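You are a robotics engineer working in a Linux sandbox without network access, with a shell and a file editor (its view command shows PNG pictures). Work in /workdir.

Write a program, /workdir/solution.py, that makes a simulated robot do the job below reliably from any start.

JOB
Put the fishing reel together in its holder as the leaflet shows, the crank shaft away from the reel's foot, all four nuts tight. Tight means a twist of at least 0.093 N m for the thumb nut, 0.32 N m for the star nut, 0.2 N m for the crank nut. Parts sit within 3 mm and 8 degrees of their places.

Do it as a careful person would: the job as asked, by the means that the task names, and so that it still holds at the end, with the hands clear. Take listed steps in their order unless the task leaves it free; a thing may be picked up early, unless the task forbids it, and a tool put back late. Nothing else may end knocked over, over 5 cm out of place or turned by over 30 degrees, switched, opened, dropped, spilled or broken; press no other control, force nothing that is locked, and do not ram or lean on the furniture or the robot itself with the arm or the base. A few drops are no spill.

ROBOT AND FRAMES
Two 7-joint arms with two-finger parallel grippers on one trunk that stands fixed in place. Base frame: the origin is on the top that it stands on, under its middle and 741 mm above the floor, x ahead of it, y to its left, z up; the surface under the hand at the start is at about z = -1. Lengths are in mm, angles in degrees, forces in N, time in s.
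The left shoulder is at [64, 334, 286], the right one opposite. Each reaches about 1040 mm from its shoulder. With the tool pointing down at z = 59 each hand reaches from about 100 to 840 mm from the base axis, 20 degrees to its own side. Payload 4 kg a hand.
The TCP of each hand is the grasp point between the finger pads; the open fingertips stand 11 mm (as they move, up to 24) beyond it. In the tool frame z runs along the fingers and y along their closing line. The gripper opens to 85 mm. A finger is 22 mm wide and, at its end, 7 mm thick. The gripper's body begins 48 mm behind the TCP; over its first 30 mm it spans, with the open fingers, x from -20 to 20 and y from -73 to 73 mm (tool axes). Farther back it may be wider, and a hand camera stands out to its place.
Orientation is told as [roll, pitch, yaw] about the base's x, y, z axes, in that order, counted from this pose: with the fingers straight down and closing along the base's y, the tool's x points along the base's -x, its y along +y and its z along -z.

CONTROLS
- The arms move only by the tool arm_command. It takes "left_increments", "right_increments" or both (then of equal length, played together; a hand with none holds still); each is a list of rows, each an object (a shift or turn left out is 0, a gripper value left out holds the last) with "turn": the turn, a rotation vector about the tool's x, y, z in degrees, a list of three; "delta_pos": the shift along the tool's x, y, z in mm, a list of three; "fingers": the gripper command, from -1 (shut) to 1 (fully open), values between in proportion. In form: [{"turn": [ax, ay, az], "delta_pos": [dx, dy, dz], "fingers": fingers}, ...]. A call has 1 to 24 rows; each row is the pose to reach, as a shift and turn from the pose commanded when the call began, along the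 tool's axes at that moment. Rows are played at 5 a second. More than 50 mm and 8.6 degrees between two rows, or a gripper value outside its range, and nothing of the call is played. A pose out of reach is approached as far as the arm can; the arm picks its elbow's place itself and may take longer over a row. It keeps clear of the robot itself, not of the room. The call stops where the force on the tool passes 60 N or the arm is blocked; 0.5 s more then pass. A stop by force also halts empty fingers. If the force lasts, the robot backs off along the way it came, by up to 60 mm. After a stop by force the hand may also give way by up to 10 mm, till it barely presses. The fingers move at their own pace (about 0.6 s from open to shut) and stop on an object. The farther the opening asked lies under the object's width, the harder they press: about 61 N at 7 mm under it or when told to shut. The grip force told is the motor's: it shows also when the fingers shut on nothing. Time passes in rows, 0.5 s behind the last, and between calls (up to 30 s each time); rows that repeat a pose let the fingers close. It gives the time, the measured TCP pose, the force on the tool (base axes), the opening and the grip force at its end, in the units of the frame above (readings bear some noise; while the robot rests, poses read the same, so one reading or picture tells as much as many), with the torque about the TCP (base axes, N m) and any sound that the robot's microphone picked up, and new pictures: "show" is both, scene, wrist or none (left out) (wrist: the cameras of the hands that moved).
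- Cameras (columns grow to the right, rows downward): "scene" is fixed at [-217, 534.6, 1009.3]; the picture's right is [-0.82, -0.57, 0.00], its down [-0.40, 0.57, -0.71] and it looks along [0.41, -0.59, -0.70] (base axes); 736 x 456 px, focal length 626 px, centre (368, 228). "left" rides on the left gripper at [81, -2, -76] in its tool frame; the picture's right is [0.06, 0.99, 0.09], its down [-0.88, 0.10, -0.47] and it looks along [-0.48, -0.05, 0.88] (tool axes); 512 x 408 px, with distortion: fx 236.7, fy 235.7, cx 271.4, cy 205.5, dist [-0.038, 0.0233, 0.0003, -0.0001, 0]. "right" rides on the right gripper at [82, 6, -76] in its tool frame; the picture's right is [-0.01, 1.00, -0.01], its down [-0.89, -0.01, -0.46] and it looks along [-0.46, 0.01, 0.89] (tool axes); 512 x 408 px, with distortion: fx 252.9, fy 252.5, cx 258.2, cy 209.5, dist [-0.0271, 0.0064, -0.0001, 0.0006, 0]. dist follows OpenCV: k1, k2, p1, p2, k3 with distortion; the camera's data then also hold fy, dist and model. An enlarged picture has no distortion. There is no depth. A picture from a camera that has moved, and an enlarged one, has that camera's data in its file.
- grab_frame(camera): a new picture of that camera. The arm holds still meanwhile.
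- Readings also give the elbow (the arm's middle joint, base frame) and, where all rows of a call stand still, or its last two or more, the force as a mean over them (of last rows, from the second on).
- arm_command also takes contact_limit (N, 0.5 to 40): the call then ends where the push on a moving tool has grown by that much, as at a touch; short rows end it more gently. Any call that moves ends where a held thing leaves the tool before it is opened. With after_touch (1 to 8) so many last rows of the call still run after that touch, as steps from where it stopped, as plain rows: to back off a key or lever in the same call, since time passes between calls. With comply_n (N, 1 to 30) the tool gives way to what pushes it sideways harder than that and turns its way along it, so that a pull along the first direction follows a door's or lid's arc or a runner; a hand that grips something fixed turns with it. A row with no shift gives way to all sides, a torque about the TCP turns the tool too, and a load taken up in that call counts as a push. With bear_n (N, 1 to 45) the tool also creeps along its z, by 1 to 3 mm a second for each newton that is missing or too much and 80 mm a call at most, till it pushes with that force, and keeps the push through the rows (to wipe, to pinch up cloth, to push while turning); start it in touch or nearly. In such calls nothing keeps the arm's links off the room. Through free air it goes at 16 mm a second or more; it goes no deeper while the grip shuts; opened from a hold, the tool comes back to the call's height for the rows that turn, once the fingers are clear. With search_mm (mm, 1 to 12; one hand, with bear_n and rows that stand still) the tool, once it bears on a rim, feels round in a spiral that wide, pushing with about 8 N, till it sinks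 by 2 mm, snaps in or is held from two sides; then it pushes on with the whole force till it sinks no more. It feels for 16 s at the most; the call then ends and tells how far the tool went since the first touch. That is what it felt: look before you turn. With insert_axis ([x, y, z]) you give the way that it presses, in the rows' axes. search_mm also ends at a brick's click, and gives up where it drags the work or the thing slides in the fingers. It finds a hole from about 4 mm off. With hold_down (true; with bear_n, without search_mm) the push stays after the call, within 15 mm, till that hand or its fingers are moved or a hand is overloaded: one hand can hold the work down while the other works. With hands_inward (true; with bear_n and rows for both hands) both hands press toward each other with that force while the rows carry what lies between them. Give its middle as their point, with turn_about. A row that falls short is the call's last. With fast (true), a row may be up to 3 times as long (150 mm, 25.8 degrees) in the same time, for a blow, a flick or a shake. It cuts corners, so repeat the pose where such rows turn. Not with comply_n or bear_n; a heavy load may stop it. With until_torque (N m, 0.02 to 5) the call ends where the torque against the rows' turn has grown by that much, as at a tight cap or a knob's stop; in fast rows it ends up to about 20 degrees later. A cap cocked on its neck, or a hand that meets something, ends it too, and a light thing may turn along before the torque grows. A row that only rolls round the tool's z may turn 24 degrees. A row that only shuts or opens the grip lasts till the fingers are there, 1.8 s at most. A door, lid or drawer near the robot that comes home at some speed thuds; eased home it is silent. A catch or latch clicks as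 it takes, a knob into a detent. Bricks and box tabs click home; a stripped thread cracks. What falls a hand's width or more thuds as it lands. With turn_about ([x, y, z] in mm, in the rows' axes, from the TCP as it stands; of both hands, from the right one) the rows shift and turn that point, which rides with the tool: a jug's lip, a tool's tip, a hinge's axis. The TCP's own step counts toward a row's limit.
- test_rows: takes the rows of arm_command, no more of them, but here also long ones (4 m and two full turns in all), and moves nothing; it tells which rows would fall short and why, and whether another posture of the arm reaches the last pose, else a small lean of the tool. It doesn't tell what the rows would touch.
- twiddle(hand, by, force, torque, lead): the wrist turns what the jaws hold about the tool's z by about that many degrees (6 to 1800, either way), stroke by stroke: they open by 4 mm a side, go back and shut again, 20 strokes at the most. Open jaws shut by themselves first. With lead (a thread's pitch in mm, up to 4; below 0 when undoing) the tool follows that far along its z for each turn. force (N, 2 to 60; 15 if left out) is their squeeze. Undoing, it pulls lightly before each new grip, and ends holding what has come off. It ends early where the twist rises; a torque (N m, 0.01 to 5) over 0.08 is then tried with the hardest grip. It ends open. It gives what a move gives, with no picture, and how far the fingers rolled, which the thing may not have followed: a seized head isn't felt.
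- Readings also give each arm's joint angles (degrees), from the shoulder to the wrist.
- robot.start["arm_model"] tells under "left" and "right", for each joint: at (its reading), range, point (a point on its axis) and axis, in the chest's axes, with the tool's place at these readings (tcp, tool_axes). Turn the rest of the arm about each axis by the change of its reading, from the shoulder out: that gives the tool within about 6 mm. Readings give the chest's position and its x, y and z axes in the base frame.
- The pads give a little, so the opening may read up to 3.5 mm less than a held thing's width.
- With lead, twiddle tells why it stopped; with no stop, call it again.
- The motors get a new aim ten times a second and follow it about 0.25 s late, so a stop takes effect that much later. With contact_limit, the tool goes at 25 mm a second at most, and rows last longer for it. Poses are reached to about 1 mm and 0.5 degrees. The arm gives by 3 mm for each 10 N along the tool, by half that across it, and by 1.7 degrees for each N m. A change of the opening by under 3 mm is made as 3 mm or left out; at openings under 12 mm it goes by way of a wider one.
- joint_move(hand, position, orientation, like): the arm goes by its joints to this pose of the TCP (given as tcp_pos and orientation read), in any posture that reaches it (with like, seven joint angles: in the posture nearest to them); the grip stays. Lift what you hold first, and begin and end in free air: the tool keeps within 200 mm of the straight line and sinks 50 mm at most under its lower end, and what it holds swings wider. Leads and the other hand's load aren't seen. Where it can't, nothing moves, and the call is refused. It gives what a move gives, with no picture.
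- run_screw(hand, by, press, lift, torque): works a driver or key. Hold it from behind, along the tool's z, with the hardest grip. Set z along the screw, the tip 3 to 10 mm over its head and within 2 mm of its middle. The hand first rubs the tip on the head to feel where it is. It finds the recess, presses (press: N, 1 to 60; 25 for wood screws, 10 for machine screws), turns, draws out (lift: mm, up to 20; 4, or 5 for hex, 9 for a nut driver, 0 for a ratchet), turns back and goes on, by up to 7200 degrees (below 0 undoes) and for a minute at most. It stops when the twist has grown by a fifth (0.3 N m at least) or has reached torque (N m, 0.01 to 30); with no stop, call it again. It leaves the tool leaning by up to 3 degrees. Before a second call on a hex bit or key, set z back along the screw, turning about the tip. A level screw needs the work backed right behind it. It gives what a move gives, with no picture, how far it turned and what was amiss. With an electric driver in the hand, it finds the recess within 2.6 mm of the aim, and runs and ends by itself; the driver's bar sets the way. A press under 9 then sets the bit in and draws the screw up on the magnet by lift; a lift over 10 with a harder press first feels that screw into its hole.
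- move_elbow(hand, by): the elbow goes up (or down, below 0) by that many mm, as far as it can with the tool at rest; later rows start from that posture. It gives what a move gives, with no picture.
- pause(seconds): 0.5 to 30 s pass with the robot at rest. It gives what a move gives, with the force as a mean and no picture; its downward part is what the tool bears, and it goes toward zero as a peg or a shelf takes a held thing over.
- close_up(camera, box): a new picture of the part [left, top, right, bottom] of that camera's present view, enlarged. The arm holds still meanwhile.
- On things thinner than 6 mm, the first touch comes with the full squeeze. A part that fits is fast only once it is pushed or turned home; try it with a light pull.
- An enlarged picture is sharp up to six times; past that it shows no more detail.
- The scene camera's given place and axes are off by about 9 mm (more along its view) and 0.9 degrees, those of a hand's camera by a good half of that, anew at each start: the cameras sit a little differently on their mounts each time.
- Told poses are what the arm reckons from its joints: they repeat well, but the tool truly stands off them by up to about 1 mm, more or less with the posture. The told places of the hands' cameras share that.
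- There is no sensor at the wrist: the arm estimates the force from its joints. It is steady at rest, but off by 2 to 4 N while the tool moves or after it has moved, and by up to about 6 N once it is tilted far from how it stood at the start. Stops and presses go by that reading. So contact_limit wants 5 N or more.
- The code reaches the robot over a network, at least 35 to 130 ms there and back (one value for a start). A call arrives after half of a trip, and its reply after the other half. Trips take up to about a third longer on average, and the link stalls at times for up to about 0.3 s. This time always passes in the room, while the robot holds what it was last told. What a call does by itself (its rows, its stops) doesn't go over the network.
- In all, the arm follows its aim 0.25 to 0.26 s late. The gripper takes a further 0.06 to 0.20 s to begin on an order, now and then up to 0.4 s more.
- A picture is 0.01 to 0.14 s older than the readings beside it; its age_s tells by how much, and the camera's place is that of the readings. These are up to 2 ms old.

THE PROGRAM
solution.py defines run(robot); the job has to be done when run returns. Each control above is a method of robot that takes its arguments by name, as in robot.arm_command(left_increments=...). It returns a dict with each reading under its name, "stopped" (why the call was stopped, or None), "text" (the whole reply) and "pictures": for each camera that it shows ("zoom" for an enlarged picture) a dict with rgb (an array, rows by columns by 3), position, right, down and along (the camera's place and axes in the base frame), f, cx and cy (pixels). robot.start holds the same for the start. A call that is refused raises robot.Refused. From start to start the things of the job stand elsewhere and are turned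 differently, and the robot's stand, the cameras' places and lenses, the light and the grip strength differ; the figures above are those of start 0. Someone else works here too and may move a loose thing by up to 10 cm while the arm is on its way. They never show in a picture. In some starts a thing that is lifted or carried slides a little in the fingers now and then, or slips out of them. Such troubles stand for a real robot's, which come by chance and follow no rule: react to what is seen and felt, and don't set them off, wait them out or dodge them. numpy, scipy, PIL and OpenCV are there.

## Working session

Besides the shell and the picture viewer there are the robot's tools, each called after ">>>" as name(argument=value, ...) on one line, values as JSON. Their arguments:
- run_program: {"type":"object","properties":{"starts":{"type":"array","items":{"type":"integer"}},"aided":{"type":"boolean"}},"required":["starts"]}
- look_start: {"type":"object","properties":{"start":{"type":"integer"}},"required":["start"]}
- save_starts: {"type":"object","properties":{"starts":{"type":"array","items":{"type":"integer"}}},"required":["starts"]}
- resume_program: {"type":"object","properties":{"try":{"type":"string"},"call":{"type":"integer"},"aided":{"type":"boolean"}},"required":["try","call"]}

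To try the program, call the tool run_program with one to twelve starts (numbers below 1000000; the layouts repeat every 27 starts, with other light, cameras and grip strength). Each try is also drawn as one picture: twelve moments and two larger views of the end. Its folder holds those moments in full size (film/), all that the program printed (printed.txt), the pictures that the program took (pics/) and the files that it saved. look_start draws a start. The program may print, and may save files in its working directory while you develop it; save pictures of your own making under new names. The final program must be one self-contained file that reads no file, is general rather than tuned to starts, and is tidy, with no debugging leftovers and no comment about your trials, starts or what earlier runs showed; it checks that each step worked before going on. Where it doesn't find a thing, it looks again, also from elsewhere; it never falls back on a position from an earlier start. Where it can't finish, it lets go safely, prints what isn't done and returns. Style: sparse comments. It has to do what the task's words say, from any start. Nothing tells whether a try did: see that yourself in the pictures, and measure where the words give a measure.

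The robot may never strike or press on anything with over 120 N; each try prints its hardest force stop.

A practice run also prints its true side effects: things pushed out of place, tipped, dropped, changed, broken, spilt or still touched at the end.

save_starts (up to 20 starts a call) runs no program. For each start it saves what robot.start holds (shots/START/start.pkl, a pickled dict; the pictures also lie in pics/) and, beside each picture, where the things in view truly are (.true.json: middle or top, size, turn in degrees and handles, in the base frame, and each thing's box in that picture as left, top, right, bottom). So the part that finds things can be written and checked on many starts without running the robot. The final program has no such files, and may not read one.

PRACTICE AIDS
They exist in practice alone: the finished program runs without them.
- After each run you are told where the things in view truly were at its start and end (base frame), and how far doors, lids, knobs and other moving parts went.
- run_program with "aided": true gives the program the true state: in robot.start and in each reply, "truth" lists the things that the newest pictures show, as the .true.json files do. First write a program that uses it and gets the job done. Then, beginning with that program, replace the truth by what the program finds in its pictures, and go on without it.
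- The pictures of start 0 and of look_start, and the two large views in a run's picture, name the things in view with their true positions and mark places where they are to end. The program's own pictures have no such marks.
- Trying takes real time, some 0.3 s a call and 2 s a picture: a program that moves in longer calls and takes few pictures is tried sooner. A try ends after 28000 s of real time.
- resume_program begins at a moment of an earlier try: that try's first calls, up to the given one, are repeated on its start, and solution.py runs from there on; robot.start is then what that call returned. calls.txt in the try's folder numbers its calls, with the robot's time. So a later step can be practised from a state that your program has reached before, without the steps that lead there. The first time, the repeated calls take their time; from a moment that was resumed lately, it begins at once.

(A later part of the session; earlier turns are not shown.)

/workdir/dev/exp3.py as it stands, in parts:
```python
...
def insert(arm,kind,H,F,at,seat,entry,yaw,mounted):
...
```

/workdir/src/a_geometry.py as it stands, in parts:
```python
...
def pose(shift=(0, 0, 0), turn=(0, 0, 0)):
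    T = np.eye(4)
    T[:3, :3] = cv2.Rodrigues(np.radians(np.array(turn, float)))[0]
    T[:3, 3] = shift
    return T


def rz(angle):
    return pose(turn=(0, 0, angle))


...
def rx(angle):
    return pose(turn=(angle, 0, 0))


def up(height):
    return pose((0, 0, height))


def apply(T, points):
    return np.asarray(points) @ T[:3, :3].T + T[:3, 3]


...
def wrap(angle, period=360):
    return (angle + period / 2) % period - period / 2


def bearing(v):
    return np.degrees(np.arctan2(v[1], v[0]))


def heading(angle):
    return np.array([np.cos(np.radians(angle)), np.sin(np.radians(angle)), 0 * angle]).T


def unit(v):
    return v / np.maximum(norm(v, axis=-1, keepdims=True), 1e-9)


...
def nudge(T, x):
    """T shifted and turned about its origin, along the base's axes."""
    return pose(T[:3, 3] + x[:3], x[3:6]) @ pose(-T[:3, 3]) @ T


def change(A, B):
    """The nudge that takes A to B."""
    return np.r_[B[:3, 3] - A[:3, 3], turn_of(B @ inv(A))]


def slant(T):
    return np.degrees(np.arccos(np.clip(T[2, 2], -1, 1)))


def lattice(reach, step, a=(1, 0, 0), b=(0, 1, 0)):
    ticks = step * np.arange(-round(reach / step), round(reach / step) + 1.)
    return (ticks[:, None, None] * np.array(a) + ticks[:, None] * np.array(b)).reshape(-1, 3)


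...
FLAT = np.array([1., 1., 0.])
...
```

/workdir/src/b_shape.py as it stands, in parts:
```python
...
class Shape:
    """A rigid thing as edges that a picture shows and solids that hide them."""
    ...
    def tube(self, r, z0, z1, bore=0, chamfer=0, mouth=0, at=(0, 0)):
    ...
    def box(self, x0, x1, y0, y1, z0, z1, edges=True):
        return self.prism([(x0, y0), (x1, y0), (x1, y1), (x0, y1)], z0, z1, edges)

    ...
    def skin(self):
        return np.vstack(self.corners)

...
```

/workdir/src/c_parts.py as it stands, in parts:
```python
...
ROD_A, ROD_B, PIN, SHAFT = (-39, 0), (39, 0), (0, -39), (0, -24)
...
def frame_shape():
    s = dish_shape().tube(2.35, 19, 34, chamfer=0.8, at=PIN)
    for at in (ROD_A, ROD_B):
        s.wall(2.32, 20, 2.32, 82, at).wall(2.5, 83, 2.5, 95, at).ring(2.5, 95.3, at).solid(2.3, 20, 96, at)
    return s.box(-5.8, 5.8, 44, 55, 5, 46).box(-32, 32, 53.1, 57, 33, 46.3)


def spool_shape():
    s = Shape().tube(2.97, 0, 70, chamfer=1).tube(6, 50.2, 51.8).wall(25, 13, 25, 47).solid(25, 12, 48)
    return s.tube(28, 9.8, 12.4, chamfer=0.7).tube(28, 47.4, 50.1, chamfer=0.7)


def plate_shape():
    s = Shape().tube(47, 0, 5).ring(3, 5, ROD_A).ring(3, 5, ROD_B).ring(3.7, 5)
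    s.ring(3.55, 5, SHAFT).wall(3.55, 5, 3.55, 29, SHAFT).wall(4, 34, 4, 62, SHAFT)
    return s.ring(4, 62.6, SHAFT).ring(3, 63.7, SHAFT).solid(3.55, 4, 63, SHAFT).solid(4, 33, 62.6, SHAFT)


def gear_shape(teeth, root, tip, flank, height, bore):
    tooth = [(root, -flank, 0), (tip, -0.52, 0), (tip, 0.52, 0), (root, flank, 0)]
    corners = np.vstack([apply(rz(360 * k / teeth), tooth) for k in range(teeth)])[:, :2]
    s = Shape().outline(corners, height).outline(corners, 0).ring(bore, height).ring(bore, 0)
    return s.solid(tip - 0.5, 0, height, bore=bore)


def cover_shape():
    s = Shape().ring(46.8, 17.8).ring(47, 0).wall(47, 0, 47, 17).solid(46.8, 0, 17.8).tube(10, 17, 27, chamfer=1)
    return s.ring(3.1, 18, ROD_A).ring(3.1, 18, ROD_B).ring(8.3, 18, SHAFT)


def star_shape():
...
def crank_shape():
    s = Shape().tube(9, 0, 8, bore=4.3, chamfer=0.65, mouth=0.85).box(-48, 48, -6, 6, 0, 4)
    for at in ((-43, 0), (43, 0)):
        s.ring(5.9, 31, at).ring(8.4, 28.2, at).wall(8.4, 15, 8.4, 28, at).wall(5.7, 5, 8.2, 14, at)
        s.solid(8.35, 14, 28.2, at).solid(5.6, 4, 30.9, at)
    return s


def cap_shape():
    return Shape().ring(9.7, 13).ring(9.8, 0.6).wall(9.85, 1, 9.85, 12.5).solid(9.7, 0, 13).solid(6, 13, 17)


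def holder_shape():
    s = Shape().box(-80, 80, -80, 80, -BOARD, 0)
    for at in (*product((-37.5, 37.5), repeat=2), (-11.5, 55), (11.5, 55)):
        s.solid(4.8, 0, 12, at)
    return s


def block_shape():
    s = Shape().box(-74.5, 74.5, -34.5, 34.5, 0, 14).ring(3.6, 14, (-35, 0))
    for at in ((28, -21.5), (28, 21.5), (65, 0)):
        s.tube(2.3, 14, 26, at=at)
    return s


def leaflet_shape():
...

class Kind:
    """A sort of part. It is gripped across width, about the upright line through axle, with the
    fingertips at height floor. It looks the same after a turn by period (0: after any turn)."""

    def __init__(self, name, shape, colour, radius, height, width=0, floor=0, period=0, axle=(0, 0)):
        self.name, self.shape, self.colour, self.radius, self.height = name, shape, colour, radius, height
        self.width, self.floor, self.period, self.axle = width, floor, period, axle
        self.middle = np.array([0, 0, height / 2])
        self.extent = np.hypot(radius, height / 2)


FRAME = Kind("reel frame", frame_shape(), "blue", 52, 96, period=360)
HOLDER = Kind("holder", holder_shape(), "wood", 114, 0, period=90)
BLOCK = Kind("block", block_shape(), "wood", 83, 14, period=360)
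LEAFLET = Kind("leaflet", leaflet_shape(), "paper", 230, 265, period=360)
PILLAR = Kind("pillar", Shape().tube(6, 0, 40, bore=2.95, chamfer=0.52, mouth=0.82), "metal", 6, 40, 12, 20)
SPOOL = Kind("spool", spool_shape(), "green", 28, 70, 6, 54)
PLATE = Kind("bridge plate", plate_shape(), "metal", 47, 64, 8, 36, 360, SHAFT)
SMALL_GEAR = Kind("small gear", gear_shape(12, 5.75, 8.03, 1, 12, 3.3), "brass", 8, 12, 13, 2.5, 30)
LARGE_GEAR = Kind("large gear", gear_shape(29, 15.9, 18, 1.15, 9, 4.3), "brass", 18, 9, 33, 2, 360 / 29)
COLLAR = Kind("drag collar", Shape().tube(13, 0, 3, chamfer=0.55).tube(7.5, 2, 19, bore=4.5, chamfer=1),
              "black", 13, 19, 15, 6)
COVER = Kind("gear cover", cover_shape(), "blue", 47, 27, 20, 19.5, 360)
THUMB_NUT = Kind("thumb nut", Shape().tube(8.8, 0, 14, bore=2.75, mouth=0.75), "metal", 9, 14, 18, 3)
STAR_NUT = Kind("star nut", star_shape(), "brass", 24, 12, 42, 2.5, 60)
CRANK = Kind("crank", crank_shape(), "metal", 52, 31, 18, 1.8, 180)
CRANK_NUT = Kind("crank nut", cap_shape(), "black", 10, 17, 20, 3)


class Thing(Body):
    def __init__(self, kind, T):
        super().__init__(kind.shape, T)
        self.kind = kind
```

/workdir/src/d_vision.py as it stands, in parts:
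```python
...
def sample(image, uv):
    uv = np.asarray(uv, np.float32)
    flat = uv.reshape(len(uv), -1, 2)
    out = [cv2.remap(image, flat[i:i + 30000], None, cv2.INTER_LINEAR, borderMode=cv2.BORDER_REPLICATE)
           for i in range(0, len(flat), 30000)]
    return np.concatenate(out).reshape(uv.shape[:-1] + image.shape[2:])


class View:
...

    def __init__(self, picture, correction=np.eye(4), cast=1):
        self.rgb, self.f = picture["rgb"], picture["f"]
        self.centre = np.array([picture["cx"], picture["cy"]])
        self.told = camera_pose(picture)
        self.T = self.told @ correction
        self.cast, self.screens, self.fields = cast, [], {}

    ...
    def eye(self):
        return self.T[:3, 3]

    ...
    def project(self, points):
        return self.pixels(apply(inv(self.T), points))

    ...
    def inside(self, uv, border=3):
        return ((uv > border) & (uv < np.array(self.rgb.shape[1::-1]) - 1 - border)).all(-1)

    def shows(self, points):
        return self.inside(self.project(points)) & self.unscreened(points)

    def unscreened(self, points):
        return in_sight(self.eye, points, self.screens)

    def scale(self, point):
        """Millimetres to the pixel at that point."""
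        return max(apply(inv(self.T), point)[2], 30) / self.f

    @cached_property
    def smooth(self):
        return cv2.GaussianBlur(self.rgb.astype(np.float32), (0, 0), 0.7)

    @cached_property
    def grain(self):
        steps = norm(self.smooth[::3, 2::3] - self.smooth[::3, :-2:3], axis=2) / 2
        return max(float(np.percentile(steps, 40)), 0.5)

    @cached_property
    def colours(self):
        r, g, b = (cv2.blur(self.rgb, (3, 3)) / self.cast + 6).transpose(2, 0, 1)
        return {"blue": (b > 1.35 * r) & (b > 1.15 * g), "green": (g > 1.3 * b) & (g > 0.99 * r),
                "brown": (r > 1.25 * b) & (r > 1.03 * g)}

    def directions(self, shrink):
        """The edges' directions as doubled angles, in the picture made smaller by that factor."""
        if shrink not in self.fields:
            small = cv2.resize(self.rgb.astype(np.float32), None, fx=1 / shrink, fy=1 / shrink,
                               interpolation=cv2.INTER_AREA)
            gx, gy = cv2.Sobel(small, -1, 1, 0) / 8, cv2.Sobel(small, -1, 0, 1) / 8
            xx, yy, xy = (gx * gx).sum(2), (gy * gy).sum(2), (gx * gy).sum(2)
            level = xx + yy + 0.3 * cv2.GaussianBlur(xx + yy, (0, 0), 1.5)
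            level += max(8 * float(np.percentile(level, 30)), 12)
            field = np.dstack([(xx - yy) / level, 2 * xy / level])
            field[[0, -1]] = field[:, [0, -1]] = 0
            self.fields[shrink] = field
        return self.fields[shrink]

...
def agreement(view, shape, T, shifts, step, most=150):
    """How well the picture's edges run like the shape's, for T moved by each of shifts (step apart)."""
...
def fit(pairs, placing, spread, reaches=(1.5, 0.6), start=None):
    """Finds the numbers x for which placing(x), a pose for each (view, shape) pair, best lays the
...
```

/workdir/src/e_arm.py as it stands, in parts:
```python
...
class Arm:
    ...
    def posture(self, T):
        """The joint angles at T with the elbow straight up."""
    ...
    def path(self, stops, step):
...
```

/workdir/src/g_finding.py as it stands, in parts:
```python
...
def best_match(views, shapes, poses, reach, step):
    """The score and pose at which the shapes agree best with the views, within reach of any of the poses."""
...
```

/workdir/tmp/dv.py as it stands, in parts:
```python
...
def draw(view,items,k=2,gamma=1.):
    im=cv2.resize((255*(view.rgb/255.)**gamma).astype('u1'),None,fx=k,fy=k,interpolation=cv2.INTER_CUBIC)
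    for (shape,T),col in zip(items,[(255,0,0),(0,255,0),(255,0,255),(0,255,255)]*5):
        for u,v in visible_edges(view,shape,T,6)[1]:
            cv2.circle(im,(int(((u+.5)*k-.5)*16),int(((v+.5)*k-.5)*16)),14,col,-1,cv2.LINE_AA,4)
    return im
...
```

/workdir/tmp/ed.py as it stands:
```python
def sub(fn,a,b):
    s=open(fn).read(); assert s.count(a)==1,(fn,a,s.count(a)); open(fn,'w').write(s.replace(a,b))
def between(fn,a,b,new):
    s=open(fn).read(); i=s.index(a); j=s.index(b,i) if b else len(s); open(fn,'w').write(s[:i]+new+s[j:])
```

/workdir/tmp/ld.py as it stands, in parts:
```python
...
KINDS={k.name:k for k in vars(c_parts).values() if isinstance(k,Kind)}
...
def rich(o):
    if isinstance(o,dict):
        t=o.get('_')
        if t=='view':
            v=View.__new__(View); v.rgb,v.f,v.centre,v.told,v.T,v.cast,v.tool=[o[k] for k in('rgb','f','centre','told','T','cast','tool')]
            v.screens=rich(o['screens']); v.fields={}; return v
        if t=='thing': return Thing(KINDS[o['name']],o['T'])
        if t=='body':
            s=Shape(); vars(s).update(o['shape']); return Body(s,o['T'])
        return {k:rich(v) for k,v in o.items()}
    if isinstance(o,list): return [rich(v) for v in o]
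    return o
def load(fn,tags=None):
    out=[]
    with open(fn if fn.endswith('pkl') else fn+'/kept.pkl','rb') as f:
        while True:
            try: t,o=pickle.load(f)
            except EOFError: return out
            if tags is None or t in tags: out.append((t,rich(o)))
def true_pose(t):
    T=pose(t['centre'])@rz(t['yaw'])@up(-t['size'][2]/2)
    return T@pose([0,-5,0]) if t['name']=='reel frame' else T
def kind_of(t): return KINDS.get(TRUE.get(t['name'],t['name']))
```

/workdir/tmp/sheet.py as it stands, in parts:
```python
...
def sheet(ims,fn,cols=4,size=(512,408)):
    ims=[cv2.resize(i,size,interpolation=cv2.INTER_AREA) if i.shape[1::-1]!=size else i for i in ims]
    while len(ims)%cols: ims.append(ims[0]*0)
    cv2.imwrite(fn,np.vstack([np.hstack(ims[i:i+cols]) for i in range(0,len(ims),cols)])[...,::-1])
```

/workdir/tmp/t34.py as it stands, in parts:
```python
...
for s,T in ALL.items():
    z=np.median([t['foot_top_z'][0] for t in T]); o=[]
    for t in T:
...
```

```bash
cd /workdir
cat > tmp/t35.py <<'EOF'
from ld import *
import glob
F={}
for d in sorted(glob.glob('runs/01[78]_*')):
    K=load(d,['stand','end'])
    if K[-1][0]!='end': continue
    E=K[-1][1]; P=apply(E['frame'],lattice(400,20)-16*Z); P=P[(apply(inv(E['leaflet']),P)[:,1]<-110)&(apply(inv(E['leaflet']),P)[:,1]>-600)]
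    row=[]
    for _,o in K[:-1]:
        w=o['wide']; g=np.median(sample(w.smooth,w.project(P[w.shows(P)])),0)
        row.append(o['arm'][0]+str(g.round().astype(int)))
        for t,v in o['close']:
            k=kind_of(t); T=true_pose(t)
            if t['tilt']>2: continue
            c=sample(v.smooth,v.project(apply(T,k.middle+.6*(k.shape.skin-k.middle))))
            r,gg,b=(np.median(c,0)+5)/g
            F.setdefault(k.name,[]).append([gg,r/b,gg/b,r/gg])
    print(d[-3:],*row)
for k,f in F.items(): print(k.ljust(12),'bright r/b g/b r/g',np.percentile(f,[0,10,90,100],axis=0).T.round(2).tolist())
EOF
python3 tmp/t35.py
```

```text
112 r[162 172 161] r[179 187 178] r[147 156 148] r[177 187 177]
115 r[177 165 175] r[163 154 167] r[185 177 188] r[160 150 159] r[165 155 167]
127 r[130 141 136] l[162 168 161] l[135 141 134] r[122 135 132] l[139 144 135] r[129 141 137]
109 r[144 161 149] r[146 163 152] l[164 180 166] l[150 168 155] l[168 187 172]
113 r[155 148 145] r[165 157 153] r[146 138 136] r[154 147 145] r[142 134 130]
122 l[149 153 151] l[142 146 145] l[162 165 159] r[122 129 138] r[146 156 158]
123 r[118 121 124] r[128 132 135] r[132 136 141] r[121 125 127] r[124 128 133]
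124 r[164 146 148] r[163 145 147] r[158 142 143] r[165 147 149]
129 r[118 124 142] l[130 131 142] l[133 134 147] l[134 135 145] r[103 109 125]
131 l[108 103  98] l[138 132 127] l[114 109 105] l[119 113 106] r[112 108 103]
132 r[164 156 147] l[161 157 150] r[164 158 147] l[146 143 137]
pillar       bright r/b g/b r/g [[0.51, 0.58, 0.92, 1.25], [0.92, 0.94, 1.06, 1.69], [0.95, 0.97, 1.04, 1.34], [0.93, 0.97, 1.02, 1.26]]
spool        bright r/b g/b r/g [[0.71, 0.83, 1.37, 1.59], [0.98, 0.99, 1.08, 1.15], [0.98, 0.99, 1.09, 1.21], [0.95, 0.96, 1.01, 1.02]]
large gear   bright r/b g/b r/g [[0.33, 0.45, 1.23, 1.74], [1.68, 2.27, 3.41, 3.55], [1.65, 1.75, 2.53, 2.65], [1.02, 1.17, 1.42, 1.49]]
drag collar  bright r/b g/b r/g [[0.14, 0.17, 0.33, 0.35], [0.95, 0.96, 1.02, 1.04], [0.94, 0.96, 1.01, 1.04], [0.95, 0.98, 1.02, 1.05]]
gear cover   bright r/b g/b r/g [[0.35, 0.47, 1.4, 1.53], [0.25, 0.29, 1.01, 1.03], [0.39, 0.44, 1.01, 1.06], [0.59, 0.64, 1.01, 1.02]]
crank        bright r/b g/b r/g [[0.47, 0.55, 1.17, 1.4], [0.99, 0.99, 1.06, 1.09], [0.98, 0.99, 1.07, 1.09], [0.98, 0.99, 1.01, 1.02]]
thumb nut    bright r/b g/b r/g [[0.52, 0.65, 1.5, 2.0], [0.94, 0.97, 1.08, 1.13], [0.93, 0.97, 1.06, 1.12], [0.93, 0.97, 1.02, 1.08]]
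star nut     bright r/b g/b r/g [[0.41, 0.5, 1.23, 1.53], [1.71, 2.04, 4.34, 4.77], [1.51, 1.69, 3.08, 3.55], [1.05, 1.16, 1.43, 1.49]]
crank nut    bright r/b g/b r/g [[0.27, 0.29, 0.37, 0.42], [0.95, 0.97, 1.03, 1.03], [0.94, 0.97, 1.01, 1.02], [0.98, 1.0, 1.03, 1.04]]
block        bright r/b g/b r/g [[0.6, 0.85, 1.39, 1.64], [1.3, 1.57, 1.83, 2.0], [1.24, 1.34, 1.56, 1.59], [1.04, 1.14, 1.24, 1.27]]
bridge plate bright r/b g/b r/g [[0.91, 1.08, 1.7, 1.81], [0.95, 0.96, 1.01, 1.05], [0.96, 0.97, 1.01, 1.04], [0.98, 0.99, 1.01, 1.01]]
small gear   bright r/b g/b r/g [[0.36, 0.39, 0.97, 1.17], [2.13, 2.2, 3.15, 3.32], [1.64, 1.82, 2.47, 2.53], [1.14, 1.2, 1.42, 1.46]]
```

```bash
cd /workdir; python3 - <<'EOF'
import sys; sys.path.insert(0,'tmp')
from ed import *
between('src/c_parts.py','class Kind:',None,'''class Kind:
    """A sort of part. It is gripped across width, about the upright line through axle, with the
    fingertips at height floor. It looks the same after a turn by period (0: after any turn).
    Besides upright it can lie tipped about its x axis by any of the angles in rests."""

    def __init__(self, name, shape, colour=None, width=0, floor=0, period=0, rests=(), axle=(0, 0), rough=None):
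        self.name, self.shape, self.rough, self.colour = name, shape, rough or shape, colour
        self.width, self.floor, self.period, self.rests, self.axle = width, floor, period, rests, axle
        self.radius, self.height = norm(shape.skin[:, :2], axis=1).max(), shape.skin[:, 2].max()
        self.middle = np.array([0, 0, self.height / 2])
        self.extent = np.hypot(self.radius, self.height / 2)

    def resting(self, angle):
        return up(-apply(rx(angle), self.shape.skin)[:, 2].min()) @ pose(-apply(rx(angle), self.middle) * FLAT) @ rx(angle)


FRAME = Kind("reel frame", frame_shape(), "blue", period=360)
HOLDER = Kind("holder", holder_shape())
LEAFLET = Kind("leaflet", leaflet_shape())
BLOCK = Kind("block", block_shape(), "brown", period=360)
PILLAR = Kind("pillar", Shape().tube(6, 0, 40, bore=2.95, chamfer=0.52, mouth=0.82), "grey", 12, 20, 0, [90])
SPOOL = Kind("spool", spool_shape(), "grey", 6, 54, 0, [22, 90, 141])
PLATE = Kind("bridge plate", plate_shape(), "grey", 8, 36, 360, [-139], SHAFT)
SMALL_GEAR = Kind("small gear", gear_shape(12, 5.75, 8.03, 1, 12, 3.3), "brown", 13, 2.5, 30, [90],
                  rough=Shape().tube(7.4, 0, 12, bore=3.3))
LARGE_GEAR = Kind("large gear", gear_shape(29, 15.9, 18, 1.15, 9, 4.3), "brown", 33, 2, 360 / 29,
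                  rough=Shape().tube(17.2, 0, 9, bore=4.3))
COLLAR = Kind("drag collar", Shape().tube(13, 0, 3, chamfer=0.55).tube(7.5, 2, 19, bore=4.5, chamfer=1),
              "black", 15, 6, 0, [109, 180])
COVER = Kind("gear cover", cover_shape(), "blue", 20, 19.5, 360, [166, 180])
THUMB_NUT = Kind("thumb nut", Shape().tube(8.8, 0, 14, bore=2.75, mouth=0.75), "grey", 18, 3, 0, [90])
STAR_NUT = Kind("star nut", star_shape(), "brown", 42, 2.5, 60)
CRANK = Kind("crank", crank_shape(), "black", 18, 1.8, 180, [100])
CRANK_NUT = Kind("crank nut", cap_shape(), "black", 20, 3, 0, [90])


class Thing(Body):
    def __init__(self, kind, T, score=1):
        super().__init__(kind.shape, T)
        self.kind, self.score = kind, score

    @property
    def middle(self):
        return apply(self.T, self.kind.middle)
''')
between('src/d_vision.py','    @cached_property\n    def colours','    def directions','''    @cached_property
    def colours(self):
        """Masks of the colours, judged against the bench's grey."""
        r, g, b = ((cv2.blur(self.rgb, (3, 3)) + np.float32(5)) / np.float32(self.grey)).transpose(2, 0, 1)
        blue, brown = (b > 1.35 * r) & (b > 1.15 * g), (r > 1.25 * b) & (r > 1.02 * g)
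        return {"blue": blue, "brown": brown, "black": (g < 0.48) & ~blue & ~brown, "grey": (g > 0.44) & ~blue & ~brown}

''')
sub('src/d_vision.py','correction=np.eye(4), cast=1)','correction=np.eye(4), grey=140)')
sub('src/d_vision.py','self.cast, self.screens, self.fields = cast,','self.grey, self.screens, self.fields = grey,')
EOF
cat > tmp/t36.py <<'EOF'
from ld import *
import glob
ims=[]
for d in ('runs/018_start109','runs/018_start122'):
    K=load(d,['stand'])
    for _,o in K[:3]: ims.append(o['wide'].rgb)
    ims+= [K[0][1]['tiles'][i].rgb for i in (1,3,4)]
sheet(ims,'tmp/s.png',3,(448,357))
EOF
python3 tmp/t36.py
```

```text
(no output)
```

View /workdir/tmp/s.png

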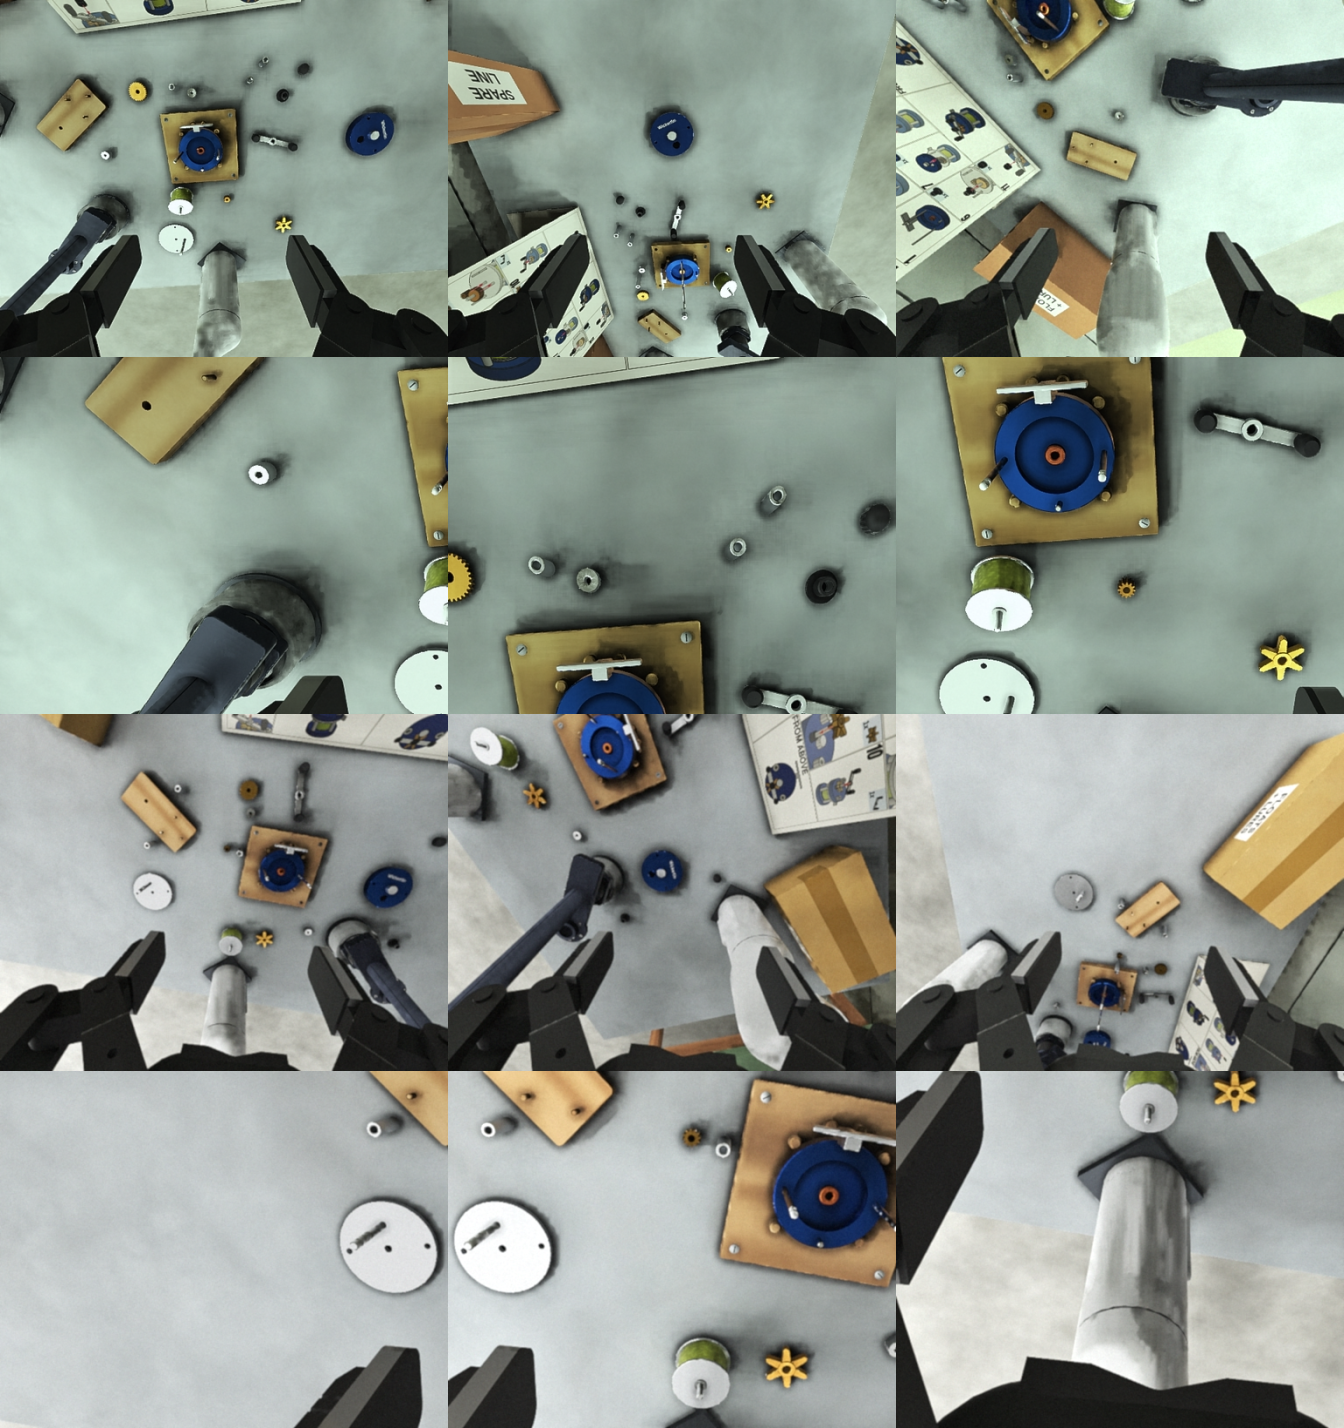

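```bash
cd /workdir; python3 - <<'EOF'
import sys; sys.path.insert(0,'tmp')
from ed import *
between('src/c_parts.py','class Kind:','class Thing(','''class Kind:
    """A sort of part. It is gripped across width, about the upright line through axle, with the
    fingertips at height floor. It looks the same after a turn by period (0: after any turn), and like
    sketch from afar. Besides upright it can lie tipped about its x axis by any of the angles in rests."""

    def __init__(self, name, shape, colour=None, width=0, floor=0, period=0, rests=(), axle=(0, 0), sketch=None):
        self.name, self.shape, self.colour = name, shape, colour
        self.width, self.floor, self.period, self.rests, self.axle = width, floor, period, rests, axle
        self.sketch, self.sketch_period = sketch or (shape, period)
        self.radius, self.height = norm(shape.skin[:, :2], axis=1).max(), shape.skin[:, 2].max()
        self.middle = np.array([0, 0, self.height / 2])
        self.extent = np.hypot(self.radius, self.height / 2)
        self.step = np.clip(self.radius / 9, 1.4, 3.5)
        self.spots = 0.55 * self.radius * heading(np.arange(0, 360, 60)) + Z * min(self.height / 2, 20)

    def resting(self, angle):
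        T = rx(angle) @ pose(-self.middle)
        return up(-apply(T, self.shape.skin)[:, 2].min()) @ T


FRAME = Kind("reel frame", frame_shape(), period=360)
HOLDER = Kind("holder", holder_shape())
LEAFLET = Kind("leaflet", leaflet_shape())
BLOCK = Kind("block", block_shape(), "brown", period=360, sketch=(Shape().box(-74.5, 74.5, -34.5, 34.5, 0, 14), 180))
PILLAR = Kind("pillar", Shape().tube(6, 0, 40, bore=2.95, chamfer=0.52, mouth=0.82), "grey", 12, 20, 0, [90])
SPOOL = Kind("spool", spool_shape(), "grey", 6, 54, 0, [22, 90, 141])
PLATE = Kind("bridge plate", plate_shape(), "grey", 8, 36, 360, [-139], SHAFT, (Shape().tube(47, 0, 5, bore=3.7), 0))
SMALL_GEAR = Kind("small gear", gear_shape(12, 5.75, 8.03, 1, 12, 3.3), "brown", 13, 2.5, 30, [90],
                  sketch=(Shape().tube(7.4, 0, 12, bore=3.3), 0))
LARGE_GEAR = Kind("large gear", gear_shape(29, 15.9, 18, 1.15, 9, 4.3), "brown", 33, 2, 360 / 29,
                  sketch=(Shape().tube(17.2, 0, 9, bore=4.3), 0))
COLLAR = Kind("drag collar", Shape().tube(13, 0, 3, chamfer=0.55).tube(7.5, 2, 19, bore=4.5, chamfer=1),
              "black", 15, 6, 0, [109, 180])
COVER = Kind("gear cover", cover_shape(), "blue", 20, 19.5, 360, [166, 180],
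             sketch=(Shape().tube(47, 0, 18).tube(10, 17, 27), 0))
THUMB_NUT = Kind("thumb nut", Shape().tube(8.8, 0, 14, bore=2.75, mouth=0.75), "grey", 18, 3, 0, [90])
STAR_NUT = Kind("star nut", star_shape(), "brown", 42, 2.5, 60)
CRANK = Kind("crank", crank_shape(), "black", 18, 1.8, 180, [100])
CRANK_NUT = Kind("crank nut", cap_shape(), "black", 20, 3, 0, [90])
CRANK.spots = np.array([(-43., 0, 24), (43, 0, 24)])
PLATE.spots[:, 2], SPOOL.spots[:, 2], PILLAR.spots[::2, 2] = 5, 50, 37


''')
sub('tmp/ld.py',"v.cast,v.tool=","v.grey,v.tool=")
EOF
cat > tmp/det.py <<'EOF'
from ld import *
from g_finding import best_match, refine

def spun(kind, T, period, step):
    """T turned about the vertical through the part's middle, in turns that move its rim by step."""
    period = 360 if slant(T) > 10 else period
    count = max(1, round(np.radians(period) * kind.extent / step))
    middle = pose(apply(T, kind.middle))
    return [middle @ rz(period * k / count) @ inv(middle) @ T for k in range(count)]

def tinted(view, kind, T, shifts):
    uv = view.project(apply(T, kind.spots) + shifts[:, None])
    return sample(view.colours[kind.colour].view(np.uint8), uv).mean(1) > 0.5

def suspects(views, kind, rest, cells):
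    shifts, found = lattice(25, kind.step), []
    for cell in cells:
        view = views[0] if kind.radius > 25 else min(views[1:], key=lambda v: abs(v.project(cell + 10 * Z) / v.rgb.shape[1::-1] - 0.5).max())
        if np.percentile(norm(sample(view.directions(2), view.project(cell + 10 * Z + lattice(36, 1.5)) / 2), axis=1), 99) < 0.55:
            continue
        best = 0, None
        for T in spun(kind, pose(cell) @ kind.resting(rest), kind.sketch_period, 2.5 * kind.step):
            likely = shifts[tinted(view, kind, T, shifts)]
            if len(likely):
                scores = agreement(view, kind.sketch, T, likely, kind.step, 60)
                if scores.max() > best[0]:
                    best = scores.max(), pose(likely[scores.argmax()]) @ T, view
        if best[0] > .1: found.append(best)
    return sorted(found, key=lambda f: -f[0])

def stands(d):
    K=load(d,['stand','end']); E=K[-1][1]
    L=inv(E['leaflet']); P=apply(E['frame'],lattice(550,50)-16*Z); q=apply(L,P); P=P[(q[:,1]<-60)&(q[:,1]>-680)]
    for _,o in K[:-1]:
        w=o['wide']; g=np.median(sample(w.smooth,w.project(P[w.shows(P)])),0)
        V=[w]+o['tiles']
        for v in V+[c for _,c in o['close']]: v.grey=g
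        w.screens=V[1].screens
        c=P[w.shows(P+18*Z)&(unit(w.eye-P)[:,2]>.72)&np.any([v.inside(v.project(P),10) for v in V[1:]],0)]
        yield E,o,V,c
if __name__=='__main__':
  import glob,time
  R={}
  for d in sorted(glob.glob('runs/01[78]_*'))[::2]:
    if '119' in d: continue
    for E,o,V,c in stands(d):
        for k in KINDS.values():
            if not k.colour: continue
            t0=time.time(); F=suspects(V,k,0,c); dt=time.time()-t0
            tr=[t for t,_ in o['close'] if kind_of(t) is k and t['tilt']<3]; al=[t for t in E['truth'] if kind_of(t) is k]
            near=lambda f,t: norm((apply(f[1],k.middle)-t['centre'])[:2])<12
            r=R.setdefault(k.name,dict(t=[],f=[],dt=[],rank=[])); r['dt'].append(dt)
            fs=[f[0] for f in F if not any(near(f,t) for t in al)]
            r['f'].append(max(fs,default=0))
            for t in tr:
                s=max([f[0] for f in F if near(f,t)],default=0); r['t'].append(s); r['rank'].append(sum(f>s for f in fs))
  for k,r in R.items(): print(k.ljust(12),'true',np.percentile(r['t'],[0,10,50]),'false',np.percentile(r['f'],[50,90,100]),'rank',np.sort(r['rank'])[-5:],'dt %.2f'%np.mean(r['dt']))
EOF
time python3 tmp/det.py
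```

```text
block        true [0.   0.13 0.51] false [0.5  0.62 0.75] rank [ 3  3  6  9 15] dt 0.68
pillar       true [0.   0.32 0.51] false [0.3  0.41 0.59] rank [ 3  3 26 28 34] dt 0.39
spool        true [0.27 0.31 0.48] false [0.27 0.3  0.32] rank [0 0 0 1 1] dt 0.19
bridge plate true [0.53 0.59 0.69] false [0.29 0.37 0.41] rank [0 0 0 0 0] dt 0.14
small gear   true [0.   0.12 0.3 ] false [0.29 0.47 0.54] rank [ 4  4  4 25 26] dt 0.12
large gear   true [0.34 0.38 0.52] false [0.29 0.37 0.6 ] rank [0 0 0 0 1] dt 0.12
drag collar  true [0.29 0.43 0.55] false [0.38 0.44 0.47] rank [0 0 0 1 4] dt 0.13
gear cover   true [0.47 0.53 0.58] false [0.35 0.39 0.43] rank [0 0 0 0 0] dt 0.05
thumb nut    true [0.25 0.36 0.54] false [0.4  0.47 0.58] rank [2 2 3 5 6] dt 0.21
star nut     true [0.29 0.32 0.37] false [0.14 0.18 0.2 ] rank [0 0 0 0 0] dt 0.29
crank        true [0.28 0.31 0.36] false [0.26 0.32 0.35] rank [0 0 0 1 1] dt 0.41
crank nut    true [0.36 0.37 0.4 ] false [0.43 0.48 0.56] rank [0 1 1 1 2] dt 0.12
real	1m23.936s
user	1m20.677s
sys	0m0.371s
```

```bash
cd /workdir; cat > tmp/det2.py <<'EOF'
from det import *
def locate(views, kind, T, reach, lift=1):
    """The part's score and pose, sought within reach of T."""
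    step = max(kind.step / 2, 2 * views[-1].scale(T[:3, 3]))
    middle = pose(kind.middle)
    def polish(shape, T, spread, reaches):
        pairs = [(view, shape) for view in views]
        x, q = fit(pairs, lambda x: len(pairs) * [nudge(T @ middle, x) @ inv(middle)], spread, reaches)
        return q, nudge(T @ middle, x) @ inv(middle)
    poses = spun(kind, T, kind.sketch_period, 2.5 * step)
    _, T = best_match(views[-1:], [kind.sketch], poses, reach, step)
    q, T = polish(kind.sketch, T, (3, 3, lift, 0.2, 0.2, 5), (2 * step, step, .7))
    if kind.sketch is not kind.shape and slant(T) < 10:
        _, T = best_match(views, [kind.shape], spun(kind, T, kind.period, 0.6 * step), 0, 0.7*step)
        q, T = polish(kind.shape, T, (3, 3, lift, 0.2, 0.2, 5), (step, .7))
    tint = sample(views[-1].colours[kind.colour].view(np.uint8), views[-1].project(apply(T, kind.spots))).mean()
    return best_match(views[-1:], [kind.shape], [T], 0, .8)[0], q, tint, T
if __name__=='__main__':
  import glob,time
  R={}; rng=np.random.default_rng(0); bad=[]
  for d in sorted(glob.glob('runs/01[78]_*')):
    if '119' in d: continue
    for E,o,V,c in stands(d):
        for t,v in o['close']:
            k=kind_of(t)
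            if t['tilt']>3: continue
            T0=true_pose(t); T0[2,3]+=E['frame'][2,3]-16-np.median([u['foot_top_z'][0] for u in E['truth']])
            for j in KINDS.values():
                if j is k or (j.colour==k.colour and j.radius<20 and k.radius<25):
                    s,q,tint,T=locate([v],j,pose(rng.normal(0,1,3)*FLAT)@T0,5 if j is k else 12)
                    e=change(T0,T); yaw=wrap(bearing((inv(T0)@T)[:,0]),k.period) if k.period else 0
                    R.setdefault((j.name,k.name),[]).append([s,q,tint,norm(e[:2]),abs(yaw)])
                    if j is k and (norm(e[:2])>3 or (abs(yaw)>5 and k.period>40) or s<.15): bad.append(draw(v,[(k.shape,T)],1))
  for k,r in sorted(R.items()): print(k,len(r),np.percentile(r,[0,10,50,100] if k[0]==k[1] else [50,100],axis=0).T.round(2).tolist()[:5 if k[0]==k[1] else 2])
  print(len(bad)); sheet(bad[:20],'tmp/s.png',5,(300,240))
EOF
time python3 tmp/det2.py
```

```text
('block', 'block') 32 [[0.38, 0.44, 0.64, 0.71], [0.41, 0.55, 0.72, 0.79], [0.17, 0.33, 0.33, 0.67], [0.47, 0.93, 2.11, 6.25], [0.02, 0.05, 0.3, 0.55]]
('bridge plate', 'bridge plate') 23 [[0.46, 0.65, 0.75, 0.81], [0.47, 0.72, 0.83, 0.91], [0.83, 1.0, 1.0, 1.0], [0.04, 0.14, 1.13, 2.54], [0.01, 0.03, 0.19, 0.71]]
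('crank', 'crank') 24 [[0.48, 0.51, 0.56, 0.67], [0.54, 0.6, 0.62, 0.72], [1.0, 1.0, 1.0, 1.0], [0.29, 0.64, 1.17, 3.27], [0.03, 0.05, 0.2, 0.51]]
('crank nut', 'crank nut') 22 [[0.33, 0.43, 0.53, 0.68], [0.41, 0.44, 0.51, 0.66], [0.67, 0.83, 1.0, 1.0], [0.23, 0.63, 1.29, 3.71], [0.0, 0.0, 0.0, 0.0]]
('crank nut', 'drag collar') 26 [[0.34, 0.41], [0.34, 0.39]]
('drag collar', 'crank nut') 22 [[0.26, 0.38], [0.24, 0.34]]
('drag collar', 'drag collar') 26 [[0.51, 0.55, 0.58, 0.65], [0.56, 0.59, 0.66, 0.72], [0.67, 0.83, 1.0, 1.0], [0.07, 0.51, 1.24, 4.47], [0.0, 0.0, 0.0, 0.0]]
('gear cover', 'gear cover') 27 [[0.57, 0.61, 0.66, 0.76], [0.55, 0.64, 0.71, 0.77], [0.67, 0.87, 1.0, 1.0], [0.34, 0.68, 1.24, 2.13], [0.05, 0.13, 0.48, 1.03]]
('large gear', 'large gear') 27 [[-0.01, 0.01, 0.11, 0.62], [0.1, 0.13, 0.19, 0.82], [0.67, 1.0, 1.0, 1.0], [0.36, 1.06, 3.62, 9.78], [1.09, 2.04, 3.81, 6.16]]
('large gear', 'small gear') 26 [[0.0, 0.05], [0.1, 0.15]]
('large gear', 'star nut') 27 [[-0.01, 0.05], [0.12, 0.15]]
('pillar', 'pillar') 72 [[0.44, 0.53, 0.61, 0.72], [0.56, 0.63, 0.69, 0.82], [0.5, 0.67, 0.83, 1.0], [0.15, 0.53, 1.16, 6.96], [0.0, 0.0, 0.0, 0.0]]
('pillar', 'thumb nut') 57 [[0.13, 0.41], [0.18, 0.58]]
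('small gear', 'large gear') 27 [[0.01, 0.09], [0.09, 0.2]]
('small gear', 'small gear') 26 [[-0.04, -0.0, 0.38, 0.66], [0.1, 0.12, 0.47, 0.83], [0.67, 0.83, 1.0, 1.0], [0.36, 0.48, 2.76, 7.67], [0.04, 5.66, 9.63, 13.55]]
('small gear', 'star nut') 27 [[0.01, 0.09], [0.15, 0.2]]
('spool', 'spool') 18 [[0.56, 0.6, 0.62, 0.67], [0.62, 0.65, 0.69, 0.76], [1.0, 1.0, 1.0, 1.0], [0.4, 0.66, 1.62, 3.22], [0.0, 0.0, 0.0, 0.0]]
('star nut', 'star nut') 27 [[0.48, 0.5, 0.56, 0.64], [0.52, 0.57, 0.61, 0.71], [1.0, 1.0, 1.0, 1.0], [0.43, 0.53, 1.21, 4.04], [0.02, 0.05, 0.22, 0.52]]
('thumb nut', 'pillar') 72 [[0.2, 0.36], [0.22, 0.36]]
('thumb nut', 'thumb nut') 57 [[0.21, 0.41, 0.56, 0.69], [0.22, 0.52, 0.61, 0.72], [0.67, 0.83, 1.0, 1.0], [0.19, 0.53, 1.41, 7.37], [0.0, 0.0, 0.0, 0.0]]
61
real	1m25.043s
user	1m18.208s
sys	0m0.960s
```

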